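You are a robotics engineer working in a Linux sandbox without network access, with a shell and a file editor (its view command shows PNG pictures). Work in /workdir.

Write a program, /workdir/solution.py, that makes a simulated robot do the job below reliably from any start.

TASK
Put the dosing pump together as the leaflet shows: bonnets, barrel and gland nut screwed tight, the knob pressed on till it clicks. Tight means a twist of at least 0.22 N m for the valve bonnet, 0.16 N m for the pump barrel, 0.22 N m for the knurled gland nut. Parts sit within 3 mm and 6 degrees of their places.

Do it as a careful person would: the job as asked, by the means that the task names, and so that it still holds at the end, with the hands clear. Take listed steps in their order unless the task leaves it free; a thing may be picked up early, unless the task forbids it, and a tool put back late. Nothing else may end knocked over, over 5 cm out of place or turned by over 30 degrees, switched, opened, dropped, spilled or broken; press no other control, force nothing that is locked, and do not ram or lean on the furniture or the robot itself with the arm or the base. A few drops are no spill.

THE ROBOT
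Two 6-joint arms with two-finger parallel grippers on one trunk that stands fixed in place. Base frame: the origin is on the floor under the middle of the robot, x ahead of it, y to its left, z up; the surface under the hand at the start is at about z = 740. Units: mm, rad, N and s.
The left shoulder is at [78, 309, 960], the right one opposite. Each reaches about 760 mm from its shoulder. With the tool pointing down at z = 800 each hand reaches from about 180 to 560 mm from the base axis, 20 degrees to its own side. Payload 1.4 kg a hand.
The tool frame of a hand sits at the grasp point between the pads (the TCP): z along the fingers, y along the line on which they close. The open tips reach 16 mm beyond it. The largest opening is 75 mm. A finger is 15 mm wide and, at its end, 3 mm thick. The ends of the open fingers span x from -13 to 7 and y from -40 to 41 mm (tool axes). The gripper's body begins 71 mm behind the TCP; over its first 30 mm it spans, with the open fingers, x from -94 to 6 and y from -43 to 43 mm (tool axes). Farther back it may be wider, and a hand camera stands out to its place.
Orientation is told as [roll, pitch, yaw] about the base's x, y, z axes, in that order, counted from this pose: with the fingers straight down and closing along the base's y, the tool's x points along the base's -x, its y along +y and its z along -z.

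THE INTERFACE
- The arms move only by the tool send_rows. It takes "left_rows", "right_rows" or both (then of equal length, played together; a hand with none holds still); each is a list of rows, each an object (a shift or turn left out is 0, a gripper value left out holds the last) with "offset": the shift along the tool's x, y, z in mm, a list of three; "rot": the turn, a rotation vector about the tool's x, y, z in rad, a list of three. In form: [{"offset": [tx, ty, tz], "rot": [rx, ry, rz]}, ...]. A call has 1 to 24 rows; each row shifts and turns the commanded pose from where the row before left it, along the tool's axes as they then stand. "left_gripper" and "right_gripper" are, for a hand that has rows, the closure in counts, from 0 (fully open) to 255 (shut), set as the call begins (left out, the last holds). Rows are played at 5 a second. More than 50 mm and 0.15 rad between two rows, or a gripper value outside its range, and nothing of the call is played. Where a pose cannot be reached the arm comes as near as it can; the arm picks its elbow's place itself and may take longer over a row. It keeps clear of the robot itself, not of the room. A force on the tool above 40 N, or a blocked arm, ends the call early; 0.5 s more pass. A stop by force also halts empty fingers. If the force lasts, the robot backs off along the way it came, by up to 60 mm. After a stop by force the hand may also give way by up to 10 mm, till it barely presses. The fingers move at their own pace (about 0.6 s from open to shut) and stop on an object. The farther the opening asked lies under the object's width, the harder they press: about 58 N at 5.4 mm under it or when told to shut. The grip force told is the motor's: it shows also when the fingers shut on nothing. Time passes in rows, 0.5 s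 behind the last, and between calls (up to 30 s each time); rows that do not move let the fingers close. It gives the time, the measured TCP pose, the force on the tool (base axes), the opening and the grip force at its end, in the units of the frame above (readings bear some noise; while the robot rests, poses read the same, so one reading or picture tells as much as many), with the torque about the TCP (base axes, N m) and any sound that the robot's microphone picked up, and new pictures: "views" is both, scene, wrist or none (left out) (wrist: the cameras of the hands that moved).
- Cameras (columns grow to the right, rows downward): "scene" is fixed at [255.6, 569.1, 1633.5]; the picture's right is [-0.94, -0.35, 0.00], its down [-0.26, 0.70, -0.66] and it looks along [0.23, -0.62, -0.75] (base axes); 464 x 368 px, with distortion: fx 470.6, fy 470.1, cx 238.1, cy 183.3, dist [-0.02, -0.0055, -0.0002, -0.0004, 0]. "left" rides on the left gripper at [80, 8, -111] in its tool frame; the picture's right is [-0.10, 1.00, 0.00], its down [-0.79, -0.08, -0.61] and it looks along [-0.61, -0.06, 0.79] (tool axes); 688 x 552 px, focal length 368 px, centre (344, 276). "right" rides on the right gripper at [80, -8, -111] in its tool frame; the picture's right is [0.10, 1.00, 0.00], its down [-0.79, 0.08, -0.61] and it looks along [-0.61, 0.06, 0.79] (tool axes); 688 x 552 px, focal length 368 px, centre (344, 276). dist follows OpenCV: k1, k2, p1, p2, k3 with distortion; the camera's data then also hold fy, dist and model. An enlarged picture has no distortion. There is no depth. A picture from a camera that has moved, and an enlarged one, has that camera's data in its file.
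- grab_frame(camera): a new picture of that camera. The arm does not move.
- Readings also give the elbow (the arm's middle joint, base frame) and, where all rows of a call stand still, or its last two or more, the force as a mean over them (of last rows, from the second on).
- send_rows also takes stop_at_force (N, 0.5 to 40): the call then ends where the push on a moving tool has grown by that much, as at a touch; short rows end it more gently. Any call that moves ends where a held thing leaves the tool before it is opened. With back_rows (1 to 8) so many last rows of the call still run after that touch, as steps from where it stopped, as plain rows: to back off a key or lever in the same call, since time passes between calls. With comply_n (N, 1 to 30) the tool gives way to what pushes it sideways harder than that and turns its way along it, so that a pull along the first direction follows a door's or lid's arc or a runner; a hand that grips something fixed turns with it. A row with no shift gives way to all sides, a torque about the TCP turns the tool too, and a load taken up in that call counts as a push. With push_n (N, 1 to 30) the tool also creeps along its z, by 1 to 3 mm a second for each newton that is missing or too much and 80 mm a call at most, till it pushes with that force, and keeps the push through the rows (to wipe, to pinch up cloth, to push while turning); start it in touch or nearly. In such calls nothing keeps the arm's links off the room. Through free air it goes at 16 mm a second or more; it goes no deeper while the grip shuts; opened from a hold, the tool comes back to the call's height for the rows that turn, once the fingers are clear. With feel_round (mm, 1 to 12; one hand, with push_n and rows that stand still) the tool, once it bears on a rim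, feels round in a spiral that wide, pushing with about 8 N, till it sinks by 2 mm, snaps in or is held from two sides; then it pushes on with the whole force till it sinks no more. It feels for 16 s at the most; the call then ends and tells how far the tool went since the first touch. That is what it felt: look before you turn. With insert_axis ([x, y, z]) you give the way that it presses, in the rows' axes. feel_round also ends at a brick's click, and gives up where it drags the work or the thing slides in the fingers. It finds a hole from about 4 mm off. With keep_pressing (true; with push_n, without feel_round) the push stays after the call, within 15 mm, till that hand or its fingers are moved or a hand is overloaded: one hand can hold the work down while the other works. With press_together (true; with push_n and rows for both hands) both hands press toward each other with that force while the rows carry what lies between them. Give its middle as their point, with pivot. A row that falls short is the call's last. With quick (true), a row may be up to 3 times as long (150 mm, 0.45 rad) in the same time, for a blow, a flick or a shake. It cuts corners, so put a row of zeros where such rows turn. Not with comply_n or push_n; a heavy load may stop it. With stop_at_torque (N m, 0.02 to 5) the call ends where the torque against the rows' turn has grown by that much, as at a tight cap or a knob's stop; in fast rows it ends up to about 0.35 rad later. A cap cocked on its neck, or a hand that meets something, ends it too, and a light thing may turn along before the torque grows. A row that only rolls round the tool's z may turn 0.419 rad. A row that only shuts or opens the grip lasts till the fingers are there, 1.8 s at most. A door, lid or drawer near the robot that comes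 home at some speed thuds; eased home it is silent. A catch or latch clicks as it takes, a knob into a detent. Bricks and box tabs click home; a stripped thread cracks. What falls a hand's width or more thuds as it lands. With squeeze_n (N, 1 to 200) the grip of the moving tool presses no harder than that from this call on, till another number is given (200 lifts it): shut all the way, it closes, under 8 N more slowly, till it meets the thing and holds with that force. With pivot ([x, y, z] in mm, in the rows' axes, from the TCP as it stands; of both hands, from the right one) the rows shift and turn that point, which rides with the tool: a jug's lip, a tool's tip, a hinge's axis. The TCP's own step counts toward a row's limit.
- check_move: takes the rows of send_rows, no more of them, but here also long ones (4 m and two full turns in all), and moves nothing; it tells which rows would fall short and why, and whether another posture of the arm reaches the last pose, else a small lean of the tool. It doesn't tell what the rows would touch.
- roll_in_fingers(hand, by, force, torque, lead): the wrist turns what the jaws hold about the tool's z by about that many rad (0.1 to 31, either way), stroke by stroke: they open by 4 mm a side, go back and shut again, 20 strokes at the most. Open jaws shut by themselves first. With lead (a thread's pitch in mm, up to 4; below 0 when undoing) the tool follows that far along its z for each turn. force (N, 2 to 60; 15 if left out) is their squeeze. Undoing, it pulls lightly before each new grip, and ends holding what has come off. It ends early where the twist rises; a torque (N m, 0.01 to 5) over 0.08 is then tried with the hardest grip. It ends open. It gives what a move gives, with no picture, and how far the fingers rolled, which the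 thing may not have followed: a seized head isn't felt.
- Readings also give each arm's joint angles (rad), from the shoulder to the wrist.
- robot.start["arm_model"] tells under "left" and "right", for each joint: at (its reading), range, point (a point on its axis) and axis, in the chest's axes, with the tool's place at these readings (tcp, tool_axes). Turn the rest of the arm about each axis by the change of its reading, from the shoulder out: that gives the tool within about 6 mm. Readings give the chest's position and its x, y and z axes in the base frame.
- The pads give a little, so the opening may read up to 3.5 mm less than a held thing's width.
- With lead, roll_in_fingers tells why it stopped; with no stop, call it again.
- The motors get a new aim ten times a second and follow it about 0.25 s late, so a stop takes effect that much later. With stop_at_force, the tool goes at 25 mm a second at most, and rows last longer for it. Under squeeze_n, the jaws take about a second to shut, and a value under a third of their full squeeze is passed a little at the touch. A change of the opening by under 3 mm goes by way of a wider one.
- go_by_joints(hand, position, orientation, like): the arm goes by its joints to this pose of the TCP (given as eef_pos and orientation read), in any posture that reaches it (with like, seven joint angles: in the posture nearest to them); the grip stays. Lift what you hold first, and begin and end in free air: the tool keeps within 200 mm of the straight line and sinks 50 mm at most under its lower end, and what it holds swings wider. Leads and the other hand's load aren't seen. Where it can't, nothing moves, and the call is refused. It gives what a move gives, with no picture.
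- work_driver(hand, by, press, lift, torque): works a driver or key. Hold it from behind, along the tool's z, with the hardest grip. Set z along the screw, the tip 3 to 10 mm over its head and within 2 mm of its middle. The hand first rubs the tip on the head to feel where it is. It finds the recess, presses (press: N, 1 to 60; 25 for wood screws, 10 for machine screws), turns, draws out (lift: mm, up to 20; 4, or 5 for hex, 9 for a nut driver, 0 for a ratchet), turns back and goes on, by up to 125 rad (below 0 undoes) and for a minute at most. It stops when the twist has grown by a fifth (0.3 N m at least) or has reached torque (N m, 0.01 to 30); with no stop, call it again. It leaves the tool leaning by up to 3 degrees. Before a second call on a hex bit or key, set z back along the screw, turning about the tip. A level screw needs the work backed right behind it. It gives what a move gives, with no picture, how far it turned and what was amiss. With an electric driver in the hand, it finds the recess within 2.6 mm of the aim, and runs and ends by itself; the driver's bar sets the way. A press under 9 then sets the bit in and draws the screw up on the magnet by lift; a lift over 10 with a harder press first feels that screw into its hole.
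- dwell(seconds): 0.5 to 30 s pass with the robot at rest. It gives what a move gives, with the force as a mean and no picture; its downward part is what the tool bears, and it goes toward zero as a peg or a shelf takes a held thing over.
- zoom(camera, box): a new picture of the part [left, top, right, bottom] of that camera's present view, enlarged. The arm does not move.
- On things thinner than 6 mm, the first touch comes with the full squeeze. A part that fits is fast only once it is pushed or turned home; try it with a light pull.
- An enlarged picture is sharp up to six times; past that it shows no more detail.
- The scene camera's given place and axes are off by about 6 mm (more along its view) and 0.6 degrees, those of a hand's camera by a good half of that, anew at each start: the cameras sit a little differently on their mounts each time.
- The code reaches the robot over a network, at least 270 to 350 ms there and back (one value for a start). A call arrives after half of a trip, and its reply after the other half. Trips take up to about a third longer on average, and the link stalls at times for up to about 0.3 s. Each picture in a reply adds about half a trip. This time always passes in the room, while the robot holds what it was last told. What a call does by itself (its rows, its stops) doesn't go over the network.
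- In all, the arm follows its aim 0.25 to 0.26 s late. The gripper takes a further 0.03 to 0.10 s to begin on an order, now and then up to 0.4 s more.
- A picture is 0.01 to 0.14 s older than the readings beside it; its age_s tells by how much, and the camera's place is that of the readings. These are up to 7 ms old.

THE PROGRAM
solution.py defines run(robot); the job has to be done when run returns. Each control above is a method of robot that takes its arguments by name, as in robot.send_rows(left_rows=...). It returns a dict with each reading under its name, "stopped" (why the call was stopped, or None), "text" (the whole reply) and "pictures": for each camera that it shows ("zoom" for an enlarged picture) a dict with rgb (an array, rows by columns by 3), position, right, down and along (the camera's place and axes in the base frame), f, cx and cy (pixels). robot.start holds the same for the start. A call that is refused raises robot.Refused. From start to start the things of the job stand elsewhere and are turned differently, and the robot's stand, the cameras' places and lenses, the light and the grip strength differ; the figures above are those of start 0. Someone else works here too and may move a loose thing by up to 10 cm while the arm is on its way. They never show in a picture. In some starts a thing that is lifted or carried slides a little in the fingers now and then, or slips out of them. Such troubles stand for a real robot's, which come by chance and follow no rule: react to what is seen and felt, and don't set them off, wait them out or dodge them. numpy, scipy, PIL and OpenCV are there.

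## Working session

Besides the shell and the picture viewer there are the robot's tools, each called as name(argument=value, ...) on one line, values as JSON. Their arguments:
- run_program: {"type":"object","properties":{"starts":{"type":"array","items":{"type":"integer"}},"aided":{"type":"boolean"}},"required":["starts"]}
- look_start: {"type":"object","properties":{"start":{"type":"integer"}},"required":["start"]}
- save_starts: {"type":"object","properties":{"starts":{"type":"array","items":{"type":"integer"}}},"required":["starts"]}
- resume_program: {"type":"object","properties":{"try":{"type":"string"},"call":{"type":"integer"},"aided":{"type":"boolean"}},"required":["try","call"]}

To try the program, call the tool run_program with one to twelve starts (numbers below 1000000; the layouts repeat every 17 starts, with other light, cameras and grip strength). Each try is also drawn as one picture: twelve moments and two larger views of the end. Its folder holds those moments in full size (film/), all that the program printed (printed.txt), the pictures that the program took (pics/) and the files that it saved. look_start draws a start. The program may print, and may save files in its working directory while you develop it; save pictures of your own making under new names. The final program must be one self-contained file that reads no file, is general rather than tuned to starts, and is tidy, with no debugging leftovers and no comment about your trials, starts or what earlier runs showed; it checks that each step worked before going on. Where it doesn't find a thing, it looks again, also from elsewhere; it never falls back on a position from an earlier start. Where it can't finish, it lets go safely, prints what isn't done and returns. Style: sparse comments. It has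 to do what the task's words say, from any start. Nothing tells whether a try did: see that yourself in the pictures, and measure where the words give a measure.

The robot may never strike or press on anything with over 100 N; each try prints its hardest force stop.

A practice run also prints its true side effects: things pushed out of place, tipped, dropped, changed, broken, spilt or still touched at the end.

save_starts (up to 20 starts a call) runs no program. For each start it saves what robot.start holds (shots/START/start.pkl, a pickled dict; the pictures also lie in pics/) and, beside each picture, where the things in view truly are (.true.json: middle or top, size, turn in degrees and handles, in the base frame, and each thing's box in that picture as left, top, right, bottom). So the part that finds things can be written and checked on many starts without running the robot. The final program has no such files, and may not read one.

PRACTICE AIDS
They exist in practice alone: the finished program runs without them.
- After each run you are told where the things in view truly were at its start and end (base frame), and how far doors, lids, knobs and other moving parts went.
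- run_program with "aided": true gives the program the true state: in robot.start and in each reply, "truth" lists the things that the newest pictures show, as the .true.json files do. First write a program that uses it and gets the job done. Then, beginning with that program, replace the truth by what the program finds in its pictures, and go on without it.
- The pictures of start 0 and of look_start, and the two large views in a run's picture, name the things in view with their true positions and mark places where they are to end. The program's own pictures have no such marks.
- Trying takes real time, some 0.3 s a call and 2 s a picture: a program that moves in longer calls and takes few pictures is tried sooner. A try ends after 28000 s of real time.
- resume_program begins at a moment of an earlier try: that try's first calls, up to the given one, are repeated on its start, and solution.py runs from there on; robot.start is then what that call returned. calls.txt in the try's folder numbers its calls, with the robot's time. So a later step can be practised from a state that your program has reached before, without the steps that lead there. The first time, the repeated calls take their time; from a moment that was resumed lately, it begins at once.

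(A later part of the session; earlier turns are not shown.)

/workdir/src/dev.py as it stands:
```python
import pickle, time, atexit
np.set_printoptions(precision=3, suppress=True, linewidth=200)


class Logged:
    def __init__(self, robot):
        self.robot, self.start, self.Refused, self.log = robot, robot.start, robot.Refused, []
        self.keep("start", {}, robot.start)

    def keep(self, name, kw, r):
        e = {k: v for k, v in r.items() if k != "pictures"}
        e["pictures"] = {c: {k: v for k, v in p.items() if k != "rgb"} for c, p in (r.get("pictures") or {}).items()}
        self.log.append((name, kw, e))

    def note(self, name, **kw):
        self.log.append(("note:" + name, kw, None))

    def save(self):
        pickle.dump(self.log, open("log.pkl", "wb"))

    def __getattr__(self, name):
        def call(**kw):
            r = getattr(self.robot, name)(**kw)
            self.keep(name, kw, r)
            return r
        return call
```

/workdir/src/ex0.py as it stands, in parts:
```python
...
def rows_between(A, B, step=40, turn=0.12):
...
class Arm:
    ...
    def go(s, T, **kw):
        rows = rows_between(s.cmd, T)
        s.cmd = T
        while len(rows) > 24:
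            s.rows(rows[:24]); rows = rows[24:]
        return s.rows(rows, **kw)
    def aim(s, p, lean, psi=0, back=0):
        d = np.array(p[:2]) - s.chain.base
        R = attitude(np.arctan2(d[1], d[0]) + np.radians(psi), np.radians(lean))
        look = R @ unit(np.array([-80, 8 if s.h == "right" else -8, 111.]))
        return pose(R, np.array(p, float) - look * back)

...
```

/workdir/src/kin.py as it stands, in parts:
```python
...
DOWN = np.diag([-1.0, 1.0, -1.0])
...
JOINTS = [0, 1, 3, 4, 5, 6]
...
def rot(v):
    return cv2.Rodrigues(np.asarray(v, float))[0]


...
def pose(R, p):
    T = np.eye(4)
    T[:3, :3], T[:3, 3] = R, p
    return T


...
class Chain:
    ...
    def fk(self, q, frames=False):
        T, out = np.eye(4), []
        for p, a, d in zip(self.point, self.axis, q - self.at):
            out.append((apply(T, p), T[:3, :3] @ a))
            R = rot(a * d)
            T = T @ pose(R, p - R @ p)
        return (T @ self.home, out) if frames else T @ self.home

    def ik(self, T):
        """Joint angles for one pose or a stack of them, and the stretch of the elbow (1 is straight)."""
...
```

```bash
cd /workdir; ls runs; cat runs/003*/printed.txt
```

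```text
002_start9
003_start9
right t 1.0 err [0.1 0.1 0. ] [0. 0. 0.] F [-0.1, -0.3, 0.6] [-0.01, 0.0, -0.03] None
right t 2.0 err [0.1 0.1 0. ] [0. 0. 0.] F [0.2, 0.0, 0.3] [-0.02, 0.02, 0.03] None
right t 3.1 err [0.1 0.1 0. ] [0. 0. 0.] F [0.1, -1.0, -0.7] [0.01, 0.0, 0.02] None
t: 3.1
left_eef_pos: [246.0, 479.3, 976.7]
left_orientation: [0.004, 0.012, 0.007]
left_ft_force: [-0.3, -0.5, 0.3]
left_mean force: [0.05, 0.03, -0.07]
left_wrist_torque: [0.02, -0.02, 0.01]
left_gripper_width: 75.1
left_finger_force: 0.1
left_joint angles: [-0.656, 0.08, 0.0, 1.756, 1.311, 1.581, -0.649]
left_elbow: [90.3, 324.6, 1223.6]
right_eef_pos: [278.0, -442.2, 977.2]
right_orientation: [-0.003, 0.0, -0.007]
right_ft_force: [0.1, -1.0, -0.7]
right_mean force: [0.49, 0.5, -0.1]
right_wrist_torque: [0.01, 0.0, 0.02]
right_gripper_width: 75.0
right_finger_force: 0.0
right_joint angles: [-0.496, 0.098, 0.0, 1.735, 1.309, 1.574, -0.49]
right_elbow: [102.2, -320.3, 1220.7]
right joints allow a turn about the tool's z of: [2.618, -1.571]
chest position: [0.0, -0.1, 959.9]
chest axes: [[1.0, 0.0, 0.0], [0.0, 1.0, 0.0], [0.0, 0.0, 1.0]]
nut 0 [ 409.02  -433.496  860.   ] (array([-0.363,  0.632,  1.47 ,  1.039,  1.571, -0.018]), np.float64(0.816949230148091))
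right t 4.9 err [-8.32  -0.504  3.1  ] [0.279 0.813 1.648] F [-1.8, 0.5, -0.9] [-0.01, 0.1, 0.02] None
wall 3.629234552383423
nut 25 [ 373.835 -420.861  870.   ] (array([-0.37 ,  0.116,  2.172,  0.417,  1.56 , -0.022]), np.float64(0.5690402694660534))
right t 7.4 err [-8.835  1.561 -5.   ] [0.749 3.524 0.184] F [2.4, -1.0, 0.0] [-0.07, 0.02, 0.04] None
wall 7.809729337692261
barrel 0 [ 360.932 -316.392  885.284] (array([-0.051,  0.337,  1.811,  0.993,  1.571, -0.022]), np.float64(0.7073380504931506))
right t 9.9 err [ 4.768 -2.608 -1.384] [-0.228 -2.057  0.163] F [-1.7, 0.9, -0.6] [-0.08, -0.01, 0.01] None
wall 11.417866230010986
barrel 25 [ 323.563 -315.311  870.   ] (array([-0.061, -0.162,  2.442,  0.425,  1.557, -0.029]), np.float64(0.45311591343945024))
right t 12.3 err [-8.463 -1.089 -2.1  ] [-0.279  3.236  0.007] F [1.0, 0.1, 0.4] [-0.02, -0.02, -0.06] None
wall 14.815122365951538
piston 0 [ 254.443 -250.289  921.58 ] (array([ 0.259, -0.076,  2.132,  1.085,  1.571, -0.038]), np.float64(0.5852979030823131))
right t 14.8 err [ 3.657 -0.011 -1.18 ] [ 0.589 -1.917  0.096] F [-0.9, -1.6, -1.1] [-0.03, -0.03, 0.03] None
wall 18.993179321289062
piston 25 [ 210.449 -263.769  870.   ] (array([ 0.222, -0.717,  2.738,  0.686,  1.539, -0.068]), np.float64(0.3173055194225955))
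right t 16.7 err [19.451  5.569 31.2  ] [-4.671 15.308 -0.132] F [0.3, 1.0, 1.1] [-0.01, 0.02, -0.02] None
wall 23.249791622161865
knob 0 [ 318.029 -145.104  860.   ] (array([ 0.544,  0.372,  1.871,  0.899,  1.571, -0.022]), np.float64(0.6858382424401249))
right t 19.3 err [25.071  6.904 -6.7  ] [-3.071  9.972 -1.045] F [-1.5, -0.9, -1.4] [-0.07, 0.03, -0.03] None
wall 27.69872784614563
knob 25 [ 286.476 -165.157  870.   ] (array([ 0.534, -0.164,  2.444,  0.425,  1.557, -0.029]), np.float64(0.4525567971039624))
right t 21.7 err [14.124  2.857  3.   ] [-5.876 15.258 -0.093] F [0.6, -0.1, 0.2] [-0.01, -0.02, 0.04] None
wall 32.448644161224365
bush 0 [ 508.943 -200.964  860.   ] (array([ 0.219,  1.073,  0.681,  1.387,  1.571, -0.015]), np.float64(0.9758568928024596))
right t 24.3 err [-15.243  13.764 -33.9  ] [-0.686  6.947  4.229] F [-2.6, -2.3, -0.1] [0.03, -0.05, 0.01] None
wall 37.25507688522339
bush 25 [ 472.575 -209.627  870.   ] (array([ 0.214,  0.417,  1.779,  0.509,  1.563, -0.018]), np.float64(0.718469364126995))
right t 26.7 err [-37.175   6.827 -35.3  ] [-3.123 13.543  3.836] F [2.0, 1.3, -0.1] [0.04, -0.03, -0.01] None
wall 41.48108720779419
pump 0 [423.058 -99.482 895.284] (array([ 0.507,  0.786,  1.068,  1.287,  1.571, -0.017]), np.float64(0.9156849453597845))
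right t 29.3 err [-17.358  10.982 -22.984] [-0.589  5.632  3.433] F [-2.2, -1.2, 0.1] [-0.03, -0.05, 0.01] None
wall 46.248597860336304
pump 25 [ 390.673 -118.159  870.   ] (array([ 0.501,  0.261,  1.995,  0.449,  1.562, -0.02 ]), np.float64(0.6393819793340798))
right t 31.7 err [-38.873  -1.741 -23.2  ] [-4.876 12.83   4.032] F [1.2, 1.8, 0.1] [0.03, 0.01, -0.01] None
wall 49.803690671920776
right t 35.1 err [15.3  6.6  5.4] [-1.781  6.687  1.989] F [-1.3, 0.4, -0.5] [0.07, -0.06, -0.06] None
seat 0 [299.528 296.926 860.   ] (array([ 0.017,  0.159,  2.149,  0.834,  1.571, -0.027]), np.float64(0.5783339612948931))
left t 37.1 err [-1.728  2.674  4.2  ] [-0.098  0.293 -1.656] F [0.6, 0.3, 0.6] [0.07, 0.05, -0.01] None
wall 55.697582721710205
seat 25 [262.179 298.574 870.   ] (array([ 0.   , -0.449,  2.631,  0.525,  1.552, -0.04 ]), np.float64(0.3674480435803828))
left t 39.6 err [ 3.621 -0.874 -1.2  ] [0.646 4.922 0.067] F [0.3, -0.8, 0.8] [0.01, 0.01, 0.01] None
wall 60.092154026031494
poppet 0 [294.78  211.012 860.284] (array([ 0.367,  0.199,  2.1  ,  0.843,  1.571, -0.026]), np.float64(0.5983319517189637))
left t 42.2 err [ 9.52  -0.112 -7.284] [-0.233  1.266  1.219] F [-0.6, 0.8, 0.5] [0.06, -0.01, 0.02] None
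wall 64.39562892913818
poppet 25 [260.233 225.3   870.   ] (array([ 0.351, -0.391,  2.599,  0.498,  1.553, -0.037]), np.float64(0.381969408781576))
left t 44.5 err [ 1.267  1.4   -1.2  ] [1.526 5.461 0.551] F [0.5, -0.5, 0.4] [-0.01, -0.01, 0.05] None
wall 68.69101214408875
ring 0 [295.631 148.076 860.   ] (array([ 0.576,  0.3  ,  1.97 ,  0.872,  1.571, -0.023]), np.float64(0.6490863183237471))
left t 47.1 err [ 8.569 -3.376 -4.8  ] [-1.689  1.491  0.433] F [-0.8, -0.3, -1.0] [0.05, 0.01, -0.01] None
wall 73.14078569412231
ring 25 [264.764 169.168 870.   ] (array([ 0.564, -0.254,  2.512,  0.448,  1.556, -0.032]), np.float64(0.4219940462797148))
left t 49.5 err [-0.764  2.532 -3.4  ] [1.864 5.462 0.564] F [0.4, -0.2, 0.5] [0.01, 0.01, 0.0] None
wall 77.17802715301514
spring 0 [365.452 175.238 860.   ] (array([ 0.39 ,  0.472,  1.724,  0.946,  1.571, -0.02 ]), np.float64(0.7374355417335311))
left t 52.0 err [ 6.048 -5.038 -9.   ] [-1.401  1.502 -0.99 ] F [-2.2, 0.9, -0.6] [-0.02, -0.02, 0.02] None
wall 81.4778299331665
spring 25 [331.172 190.157 870.   ] (array([ 0.382, -0.048,  2.342,  0.411,  1.559, -0.026]), np.float64(0.4972958726329832))
left t 54.3 err [-3.572  1.243 -8.5  ] [ 1.815  6.292 -0.426] F [0.3, -0.9, -0.1] [-0.01, 0.0, 0.03] None
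wall 86.38660144805908
bonnet 0 [502.507 141.232 928.876] (array([ 0.346,  1.17 ,  0.24 ,  1.731,  1.571, -0.022]), np.float64(1.0393222070574177))
left t 56.9 err [-12.107  -0.832 -23.176] [-2.571 -1.814 -1.249] F [-3.9, 0.7, -1.5] [-0.01, -0.03, -0.01] None
wall 91.16092467308044
bonnet 25 [499.042 138.815 870.   ] (array([ 0.351,  0.581,  1.529,  0.596,  1.563, -0.016]), np.float64(0.7996304276865663))
left t 59.2 err [-37.142  12.285 -40.7  ] [ 1.237  5.753 -1.197] F [1.5, -1.1, -1.3] [0.0, 0.01, -0.03] None
wall 95.66820502281189
pump 0 [425.802  68.073 895.284] (array([ 0.567,  0.889,  0.885,  1.367,  1.571, -0.016]), np.float64(0.9484600339091224))
left t 61.7 err [ -9.502   2.427 -22.484] [-3.459 -2.724 -0.486] F [-1.9, 1.7, 0.6] [0.01, -0.03, -0.04] None
wall 99.79351019859314
pump 25 [394.58   88.635 870.   ] (array([ 0.562,  0.324,  1.911,  0.47 ,  1.562, -0.019]), np.float64(0.6711358828467755))
left t 64.1 err [-29.98   14.265 -34.2  ] [ 1.825  4.105 -0.46 ] F [0.7, -0.5, -0.6] [0.01, -0.03, 0.01] None
wall 104.23616123199463
left t 67.8 err [ -8.9   3.8 -37.7] [-1.067 -1.903  0.511] F [-1.0, 0.4, -0.5] [-0.05, -0.02, 0.05] None
t: 64.1
left_eef_pos: [364.6, 102.9, 835.8]
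left_orientation: [-0.014, -0.359, -0.585]
left_ft_force: [0.7, -0.5, -0.6]
left_wrist_torque: [0.01, -0.03, 0.01]
left_gripper_width: 75.1
left_finger_force: 0.1
left_joint angles: [0.565, 0.33, 0.0, 2.039, 0.414, 1.55, -0.017]
left_elbow: [147.0, 242.7, 1210.9]
right_eef_pos: [288.1, -437.5, 985.9]
right_orientation: [-0.028, 0.143, 0.037]
right_ft_force: [-1.8, 0.6, -0.1]
right_wrist_torque: [0.05, -0.03, -0.02]
right_gripper_width: 75.0
right_finger_force: 0.0
right_joint angles: [-0.415, 0.225, 0.0, 1.585, 1.447, 1.658, -0.449]
right_elbow: [131.2, -333.5, 1213.7]
left joints allow a turn about the tool's z of: [2.094, -2.094]
chest position: [0.0, -0.1, 959.9]
chest axes: [[1.0, 0.0, 0.0], [0.0, 1.0, 0.0], [0.0, 0.0, 1.0]]
```

```bash
cd /workdir; python3 - <<'EOF'
import pickle
L=pickle.load(open('runs/003_start9/log.pkl','rb'))
for i,(n,kw,e) in enumerate(L):
    if n=='send_rows':
        ex=[l for l in e['text'].split('\n') if not l.startswith(('left_','right_','t:','chest'))]
        print(i,len(kw.get('left_rows',kw.get('right_rows'))),ex)
print(L[4][2].keys())
print(L[5][2])
EOF
cat > mont.py <<'EOF'
import sys,glob
from PIL import Image,ImageDraw
out,cols,w=sys.argv[1],int(sys.argv[2]),int(sys.argv[3])
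fs=sys.argv[4:]
ims=[Image.open(f).convert('RGB') for f in fs]
h=int(w*ims[0].height/ims[0].width)
rows=(len(ims)+cols-1)//cols
M=Image.new('RGB',(cols*w,rows*h))
for j,(im,f) in enumerate(zip(ims,fs)):
    im=im.resize((w,h),Image.LANCZOS)
    ImageDraw.Draw(im).text((3,3),f.split('/')[-1][:-4],fill=(255,0,255))
    M.paste(im,((j%cols)*w,(j//cols)*h))
M.save(out)
EOF
python3 mont.py v/a.png 4 400 $(ls runs/003*/pics/*zoom.png | head -12);python3 mont.py v/b.png 4 400 $(ls runs/003*/pics/*zoom.png | tail -12)
```

```text
1 1 ["right joints allow a turn about the tool's z of: [2.618, -1.571]"]
2 1 ["right joints allow a turn about the tool's z of: [2.618, -1.571]"]
3 1 ["right joints allow a turn about the tool's z of: [2.618, -1.571]"]
4 5 ["right joints allow a turn about the tool's z of: [2.094, -2.094]"]
6 4 ["right joints allow a turn about the tool's z of: [2.094, -2.094]"]
8 5 ["right joints allow a turn about the tool's z of: [2.094, -2.094]"]
10 4 ["right joints allow a turn about the tool's z of: [2.269, -2.094]"]
12 5 ["right joints allow a turn about the tool's z of: [2.269, -2.094]"]
14 4 ["right hand out of reach, approached as far as the arm can: row 2 (row 2: the arm would meet the robot's body; short by 3.0 mm and 0.017 rad)", "right joints allow a turn about the tool's z of: [2.269, -2.094]"]
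16 5 ["right joints allow a turn about the tool's z of: [2.094, -2.094]"]
18 4 ["right joints allow a turn about the tool's z of: [2.269, -2.094]"]
20 6 ['right hand out of reach, approached as far as the arm can: row 5 (row 5: joint 4 at its end (1 is at the shoulder); short by 3.0 mm and 0.0 rad)', "right joints allow a turn about the tool's z of: [2.094, -2.094]"]
22 4 ["right joints allow a turn about the tool's z of: [2.094, -2.094]"]
24 5 ["right joints allow a turn about the tool's z of: [2.094, -2.094]"]
26 4 ["right joints allow a turn about the tool's z of: [2.094, -2.094]"]
28 9 ["right joints allow a turn about the tool's z of: [2.618, -1.571]"]
29 6 ["left joints allow a turn about the tool's z of: [2.094, -2.094]"]
31 4 ["left hand out of reach, approached as far as the arm can: row 4 (row 4: the arm would meet the robot's body; short by 6.0 mm and 0.07 rad)", "left joints allow a turn about the tool's z of: [2.269, -2.269]"]
33 5 ["left joints allow a turn about the tool's z of: [2.094, -2.094]"]
35 4 ["left joints allow a turn about the tool's z of: [2.094, -2.269]"]
37 5 ["left joints allow a turn about the tool's z of: [2.094, -2.094]"]
39 4 ["left joints allow a turn about the tool's z of: [2.094, -2.269]"]
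41 4 ["left joints allow a turn about the tool's z of: [2.094, -2.094]"]
43 4 ["left joints allow a turn about the tool's z of: [2.094, -2.094]"]
45 5 ['left hand out of reach, approached as far as the arm can: row 5 (row 5: joint 4 at its end (1 is at the shoulder); short by 28.0 mm and 0.07 rad)', "left joints allow a turn about the tool's z of: [2.094, -2.094]"]
47 4 ["left joints allow a turn about the tool's z of: [2.094, -2.094]"]
49 5 ["left joints allow a turn about the tool's z of: [2.094, -2.094]"]
51 4 ["left joints allow a turn about the tool's z of: [2.094, -2.094]"]
53 11 ["left joints allow a turn about the tool's z of: [1.222, -2.967]"]
dict_keys(['stopped', 'text', 't', 'left_eef_pos', 'left_orientation', 'left_ft_force', 'left_wrist_torque', 'left_gripper_width', 'left_finger_force', 'left_joint angles', 'left_elbow', 'right_eef_pos', 'right_orientation', 'right_ft_force', 'right_wrist_torque', 'right_gripper_width', 'right_finger_force', 'right_joint angles', 'right_elbow', "right joints allow a turn about the tool's z of", 'chest position', 'chest axes', 'truth', 'pictures'])
{'stopped': None, 'text': '4.35 times; it has an f, cx and cy of its own', '4.35 times; it has an f, cx and cy of its own': '', 'truth': [{'name': 'valve seat', 'centre': [375.0, 286.0, 748.0], 'size': [28.0, 28.0, 17.0], 'yaw': 92.0, 'tilt': 0, 'foot_top_z': [740.0, 757.0]}, {'name': 'poppet', 'centre': [362.0, 175.0, 755.0], 'size': [19.0, 19.0, 30.0], 'yaw': 103.0, 'tilt': 0, 'foot_top_z': [740.0, 770.0]}, {'name': 'valve spring', 'centre': [535.0, 148.0, 766.0], 'size': [14.0, 13.0, 16.0], 'yaw': 13.0, 'tilt': 0, 'foot_top_z': [758.0, 774.0]}, {'name': 'valve seat', 'centre': [610.0, 293.0, 748.0], 'size': [28.0, 28.0, 17.0], 'yaw': 155.0, 'tilt': 0, 'foot_top_z': [740.0, 757.0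]}, {'name': 'poppet', 'centre': [676.0, 157.0, 755.0], 'size': [19.0, 19.0, 30.0], 'yaw': -136.0, 'tilt': 0, 'foot_top_z': [740.0, 770.0]}, {'name': 'valve spring', 'centre': [432.0, 138.0, 748.0], 'size': [14.0, 13.0, 16.0], 'yaw': -117.0, 'tilt': 103, 'foot_top_z': [738.0, 758.0]}, {'name': 'seal ring', 'centre': [354.0, 99.0, 744.0], 'size': [39.0, 39.0, 8.0], 'yaw': 173.0, 'tilt': 0, 'foot_top_z': [740.0, 748.0]}, {'name': 'piston', 'centre': [341.0, -214.0, 792.0], 'size': [32.0, 32.0, 105.0], 'yaw': 167.0, 'tilt': 0, 'foot_top_z': [740.0, 845.0]}, {'name': 'guide bush', 'centre': [581.0, -176.0, 748.0], 'size': [38.0, 38.0, 15.0], 'yaw': -19.0, 'tilt': 0, 'foot_top_z': [740.0, 755.0]}, {'name': 'valve bonnet', 'centre': [602.0, 91.0, 775.0], 'size': [42.0, 42.0, 70.0], 'yaw': -133.0, 'tilt': 0, 'foot_top_z': [740.0, 809.0]}, {'name': 'valve bonnet', 'centre': [633.0, -22.0, 775.0], 'size': [42.0, 42.0, 70.0], 'yaw': 177.0, 'tilt': 0, 'foot_top_z': [740.0, 809.0]}, {'name': 'pump barrel', 'centre': [437.0, -311.0, 780.0], 'size': [51.0, 51.0, 80.0], 'yaw': -96.0, 'tilt': 0, 'foot_top_z': [740.0, 820.0]}, {'name': 'knurled gland nut', 'centre': [483.0, -452.0, 752.0], 'size': [51.0, 51.0, 25.0], 'yaw': 164.0, 'tilt': 0, 'foot_top_z': [740.0, 765.0]}, {'name': 'rod knob', 'centre': [378.0, -98.0, 751.0], 'size': [26.0, 26.0, 22.0], 'yaw': 109.0, 'tilt': 0, 'foot_top_z': [740.0, 762.0]}], 'pictures': {'zoom': {'position': array([ 326.4, -415.1,  976.2]), 'right': array([ 2.384e-01,  9.711e-01, -5.000e-04]), 'down': array([ 0.7732, -0.1895,  0.6052]), 'along': array([ 0.5876, -0.1447, -0.7961]), 'f': 1603.6, 'cx': 344.0, 'cy': 297.8, 'age_s': 0.046}}}
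```

View /workdir/v/a.png

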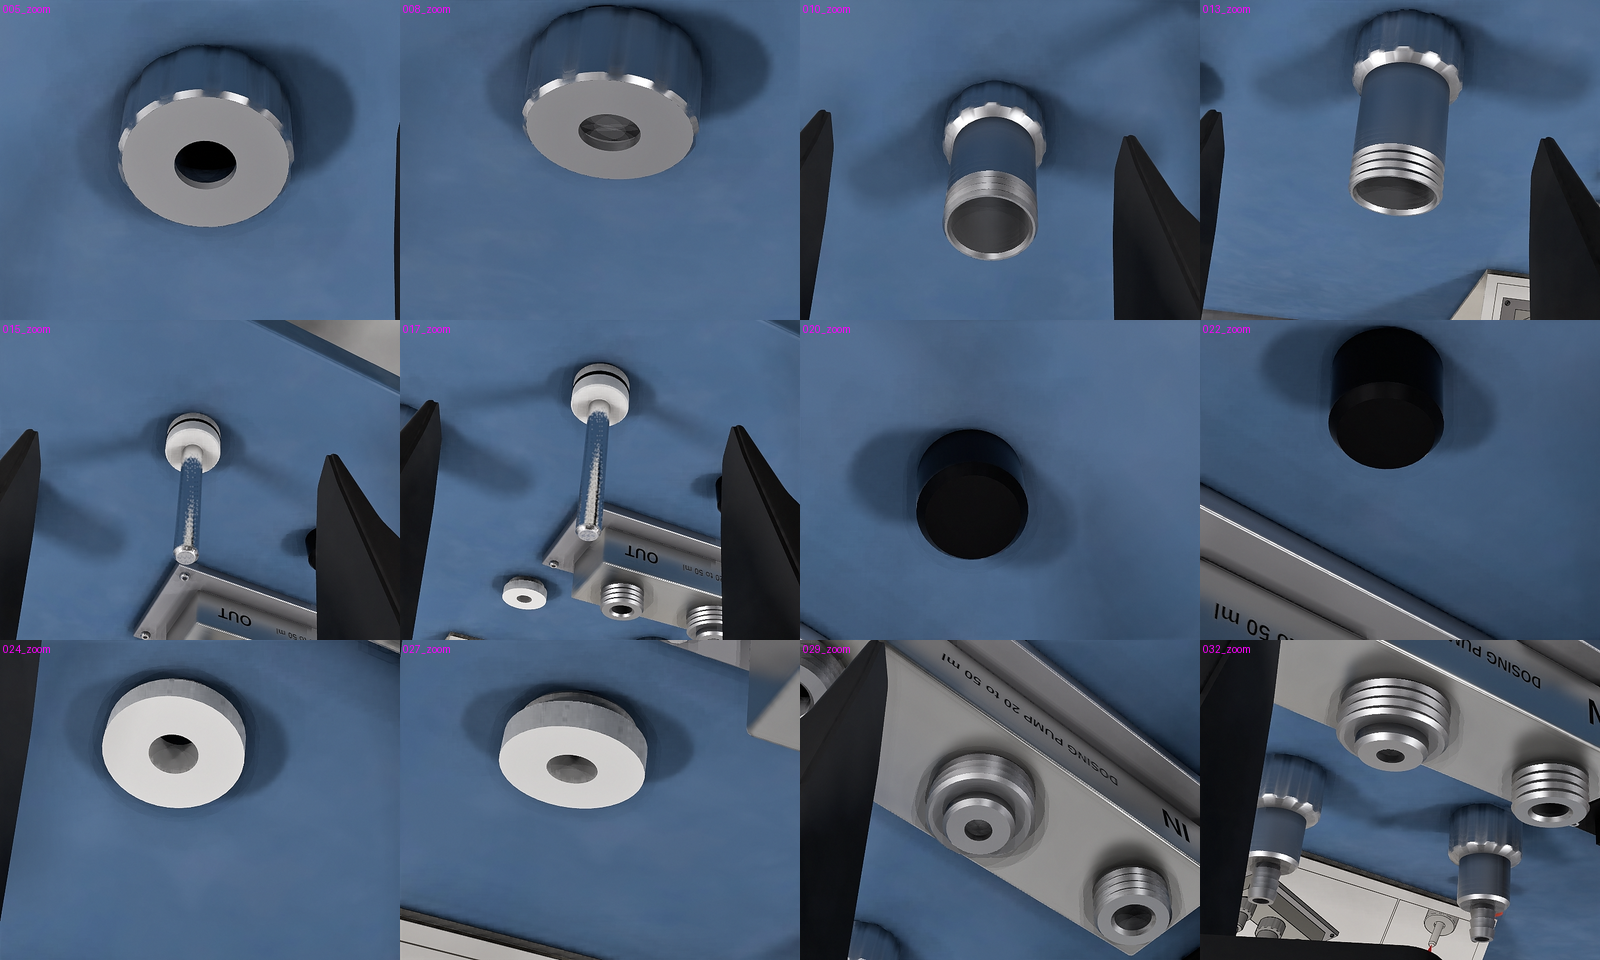

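View /workdir/v/b.png

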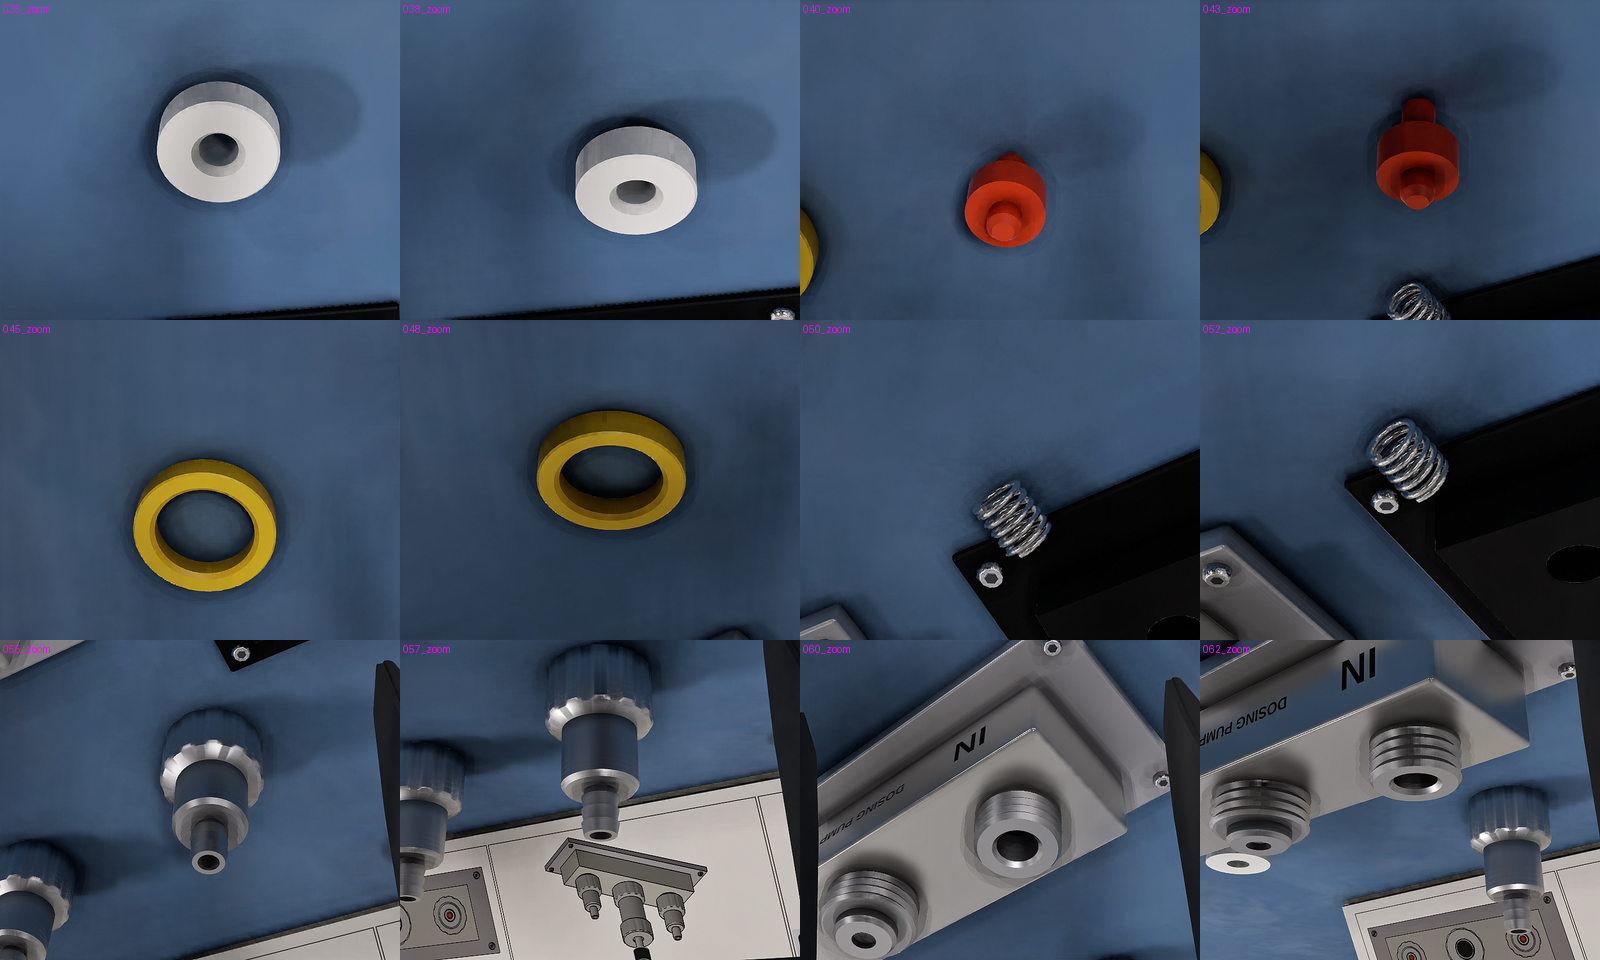

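```bash
cd /workdir
cat > an1.py <<'EOF'
import pickle,sys
sys.path.insert(0,'src')
from kin import *
np.set_printoptions(precision=3,suppress=True,linewidth=200)
def reading(r, h):
    return pose(Rotation.from_euler("xyz", r[h + "_orientation"]).as_matrix() @ DOWN, r[h + "_eef_pos"])
L=pickle.load(open(sys.argv[1]+'/log.pkl','rb'))
s=L[0][2]
for h in('right','left'):
    c=Chain(s['arm_model'][h],np.array(s['chest position']))
    cmd=reading(s,h); last=c.ik(cmd)[0]
    for i,(n,kw,e) in enumerate(L):
        if n=='send_rows' and h+'_rows' in kw:
            for r in kw[h+'_rows']:
                cmd=cmd@pose(rot(r.get('rot',[0,0,0])),r.get('offset',[0,0,0]))
            q=np.array(e[h+'_joint angles'])[JOINTS]
            qc=c.ik(cmd)[0]
            T,fr=c.fk(q,True)
            F=np.array(e[h+'_ft_force']);M=np.array(e[h+'_wrist_torque'])
            tau=np.array([a@(M+np.cross((T[:3,3]-p)/1000,F)) for p,a in fr])
            print(i,'dq',np.degrees(q-last).round(1),'lag',np.degrees(qc-q).round(2),'tau',tau.round(2),'short' if 'out of reach' in e['text'] else '',e['stopped'] or '')
            last=q
EOF
python3 an1.py runs/003_start9
```

```text
1 dq [ 0.1  0.   0.   0.   0.  -0. ] lag [-0.05 -0.04 -0.05 -0.02 -0.03  0.01] tau [-0.11 -0.15 -0.15  0.01  0.07  0.02]  
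2 dq [0. 0. 0. 0. 0. 0.] lag [-0.05 -0.04 -0.05 -0.02 -0.03  0.01] tau [ 0.06 -0.06 -0.1  -0.02  0.02 -0.03]  
3 dq [0. 0. 0. 0. 0. 0.] lag [-0.05 -0.04 -0.05 -0.02 -0.03  0.01] tau [-0.18  0.18  0.02 -0.16  0.11 -0.06]  
4 dq [  7.3  29.7 -14.1 -14.6  -0.1  25.1] lag [ 0.29  0.95 -1.08 -0.87 -0.13  1.94] tau [-0.05  0.58  0.84  0.49  0.07 -0.02]  
6 dq [ -0.1 -27.2  37.9 -33.1  -0.2   1.4] lag [ 0.03 -1.45  1.26 -3.35 -0.5   0.32] tau [ 0.02 -0.25 -0.93 -0.63  0.06 -0.07]  
8 dq [ 17.9  10.5 -18.4  27.2   0.2  -0.1] lag [ 0.41  0.7  -1.03  2.42 -0.13  0.46] tau [ 0.25  0.29  0.68  0.39 -0.06  0.02]  
10 dq [ -0.2 -26.8  34.  -26.9  -0.4  -0.2] lag [-0.02 -1.1   1.12 -3.26 -0.51  0.21] tau [-0.02 -0.21 -0.48 -0.28  0.01  0.05]  
12 dq [ 18.1   2.7 -15.6  32.6   0.2  -0.6] lag [ 0.24  1.15 -1.02  1.96  0.1   0.34] tau [-0.24  0.23  0.59  0.25  0.25 -0.09]  
14 dq [ -0.5 -12.8  13.9  -7.9  -0.3  -0.2] lag [ -1.35 -22.81  19.75 -13.03  -1.42  -1.2 ] tau [ 0.14 -0.18 -0.4  -0.1  -0.14  0.06] short 
16 dq [ 14.9  54.7 -48.7  13.1  -1.8   0.1] lag [  2.19 -15.08  18.79 -13.89   2.22   1.32] tau [-0.04  0.68  0.83  0.34  0.06  0.04]  
18 dq [ -0.9 -28.8  32.3 -22.4  -1.5  -0.7] lag [  2.5  -17.01  19.29 -18.6    2.93   1.63] tau [-0.07 -0.11 -0.23 -0.13  0.07 -0.06]  
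20 dq [-13.5  62.8 -89.8  42.6   2.9   0.2] lag [-2.08 -8.93  8.13 -6.1   0.79  2.23] tau [-0.69  0.4   0.65  0.66  0.25 -0.07] short 
22 dq [ -0.2 -39.2  66.7 -45.4  -0.3   0.4] lag [ -2.09  -7.32   4.37 -11.08   0.61   1.69] tau [ 0.28 -0.29 -0.81 -0.59 -0.16  0.04]  
24 dq [ 16.4  18.  -37.3  35.5  -1.1   0. ] lag [-1.8  -4.17  0.9  -1.92  2.22  1.74] tau [0.06 0.15 0.61 0.57 0.04 0.  ]  
26 dq [ -0.4 -28.2  49.8 -38.2  -1.1   0. ] lag [ -1.7   -6.08   4.19 -11.74   2.78   1.56] tau [ 0.3  -0.26 -0.73 -0.48 -0.18  0.05]  
28 dq [-53.9  -8.4 -18.6  43.7   7.8 -22.2] lag [-4.98 -7.03  7.86 -6.21 -4.33 -3.15] tau [-0.14  0.07  0.39  0.26 -0.09  0.07]  
29 dq [ 38.4   3.8  22.2 -26.3  -0.7  33.8] lag [ 0.31  0.61  0.35 -1.1   0.1   1.97] tau [-0.06 -0.14 -0.27 -0.07  0.12 -0.02]  
31 dq [  0.2 -27.8  23.6 -16.    0.    1.9] lag [-0.91 -6.44  4.33 -2.83 -0.97 -0.68] tau [ 0.15 -0.17 -0.31 -0.1  -0.12  0.04] short 
33 dq [ 18.9  34.3 -28.6  15.4  -0.6   0.1] lag [ 1.18 -3.63  2.5   0.03  0.67  0.02] tau [-0.16 -0.02  0.23  0.24  0.15 -0.  ]  
35 dq [ -0.5 -31.2  26.3 -15.5  -0.8  -0.8] lag [ 0.79 -6.2   4.82 -4.26  0.47  0.15] tau [ 0.01 -0.15 -0.34 -0.18 -0.04  0.06]  
37 dq [ 12.3  36.  -33.4  17.2  -0.7  -0.1] lag [ 1.38 -2.62  2.16 -0.08  2.22  1.07] tau [ 0.21  0.36  0.4   0.11 -0.07  0.02]  
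39 dq [ -0.7 -29.2  28.9 -19.6  -0.2   0.2] lag [ 1.42 -5.14  4.33 -4.78  1.53  0.33] tau [-0.01 -0.14 -0.28 -0.11  0.01 -0.  ]  
41 dq [ -8.9  39.6 -43.2  23.9   0.5  -0.3] lag [ 0.36 -3.14  2.39 -0.13  1.88  1.36] tau [-0.02  0.42  0.89  0.51 -0.01  0.02]  
43 dq [ -0.5 -27.4  33.1 -25.    0.3   0.5] lag [ 0.38 -5.54  4.68 -5.71  0.89  0.51] tau [ 0.18 -0.04 -0.2  -0.15 -0.12  0.06]  
45 dq [ -1.6  55.5 -95.2  55.6  -0.2  -0.4] lag [ -0.04   8.72 -20.56  14.28   1.82   1.17] tau [ 0.33  0.84  1.04  0.86 -0.11  0.02] short 
47 dq [  0.  -25.2  62.2 -53.7   0.2   0.5] lag [ 0.21  0.1  -8.89  2.91  1.17  0.99] tau [ 0.25  0.31 -0.27 -0.37 -0.09 -0.01]  
49 dq [ 12.4  10.  -27.5  32.4   0.1   0.4] lag [  0.15   7.73 -18.26  14.75   1.47   0.58] tau [-0.13 -0.04  0.55  0.61  0.09 -0.06]  
51 dq [  0.1 -24.3  47.8 -39.9   0.3   0.5] lag [-0.19 -0.34 -7.34  3.24  0.69 -0.1 ] tau [ 0.    0.08 -0.19 -0.2   0.02  0.  ]  
53 dq [-73.  -15.1  -7.   42.3  -0.2 -38.7] lag [ 2.95  0.87 -9.18  9.16  2.02  2.43] tau [-0.3   0.14  0.27  0.12  0.1   0.03]  
```

```bash
cd /workdir; cat > ex2.py <<'EOF'
def run(robot):
    robot = Logged(robot)
    try:
        L, R = Arm(robot, "left"), Arm(robot, "right")
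        rng = np.random.default_rng(1)
        pump = np.array([485., -55, 780])
        for arm in (R, L):
            n = 0
            home = arm.cmd.copy()
            while n < 14:
                T = arm.aim(pump + rng.normal(size=3) * [10, 10, 0], rng.uniform(-10, 30), rng.uniform(-70, 70), rng.uniform(120, 200))
                T = T @ pose(rot([rng.uniform(-.15, .15), 0, 0]), [0, 0, 0])
                q, s = arm.chain.ik(T)
                if s > .97 or s < .5 or T[2, 3] < 880 or (q < arm.chain.range[:, 0] + .1).any() or (q > arm.chain.range[:, 1] - .1).any(): continue
                c = robot.check_move(**{arm.h + "_rows": rows_between(arm.cmd, T)[:24]})
                if n == 0: print(c)
                if "short" in c["text"] and "no row" not in c["text"].lower(): print(c["text"]); continue
                arm.go(T, views="wrist")
                n += 1
            if arm is R:
                T = arm.aim(pump, 15, 0, 150)
                arm.go(T, views="wrist")
                q = arm.chain.ik(T)[0]
                robot.note("hyst")
                step = np.radians([.1, .25, -.25, .5, .2, .4])
                for k, n in ((1, 16), (-1, 20), (1, 20)):
                    for i in range(n):
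                        q = q + k * step
                        arm.go(arm.chain.fk(q), **({"views": "wrist"} if i % 4 == 3 else {}))
                for i in range(3):
                    r = robot.dwell(seconds=3); print(r["right_joint angles"])
                robot.note("touch")
                T = arm.aim((380, -400, 800), 15, 0, 0)
                T2 = T.copy(); T2[2, 3] = 930
                arm.go(T2); arm.go(T, right_gripper=255)
                T[2, 3] = 730
                r = arm.go(T, stop_at_force=5); print(r["text"])
                for i in range(2): arm.rows([{"offset": [0, 0, 0]}] * 3)
                T[2, 3] = 800
                arm.go(T); arm.go(T2)
                robot.note("gbj")
                T2 = T2.copy(); T2[0, 3] += 5
                r = robot.go_by_joints(hand="right", position=T2[:3, 3].tolist(), orientation=Rotation.from_matrix(T2[:3, :3] @ DOWN).as_euler("xyz").tolist()); print(r["text"])
                arm.cmd = T2
                arm.rows([{"offset": [0, 0, 0]}] * 3, right_gripper=0)
            arm.go(home)
    finally:
        robot.save()
EOF
sed -i 's/^        s.cmd = T$/        s.cmd = T.copy()/' src/ex0.py
cat src/kin.py src/dev.py src/ex0.py ex2.py > solution.py
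```

```text
(no output)
```

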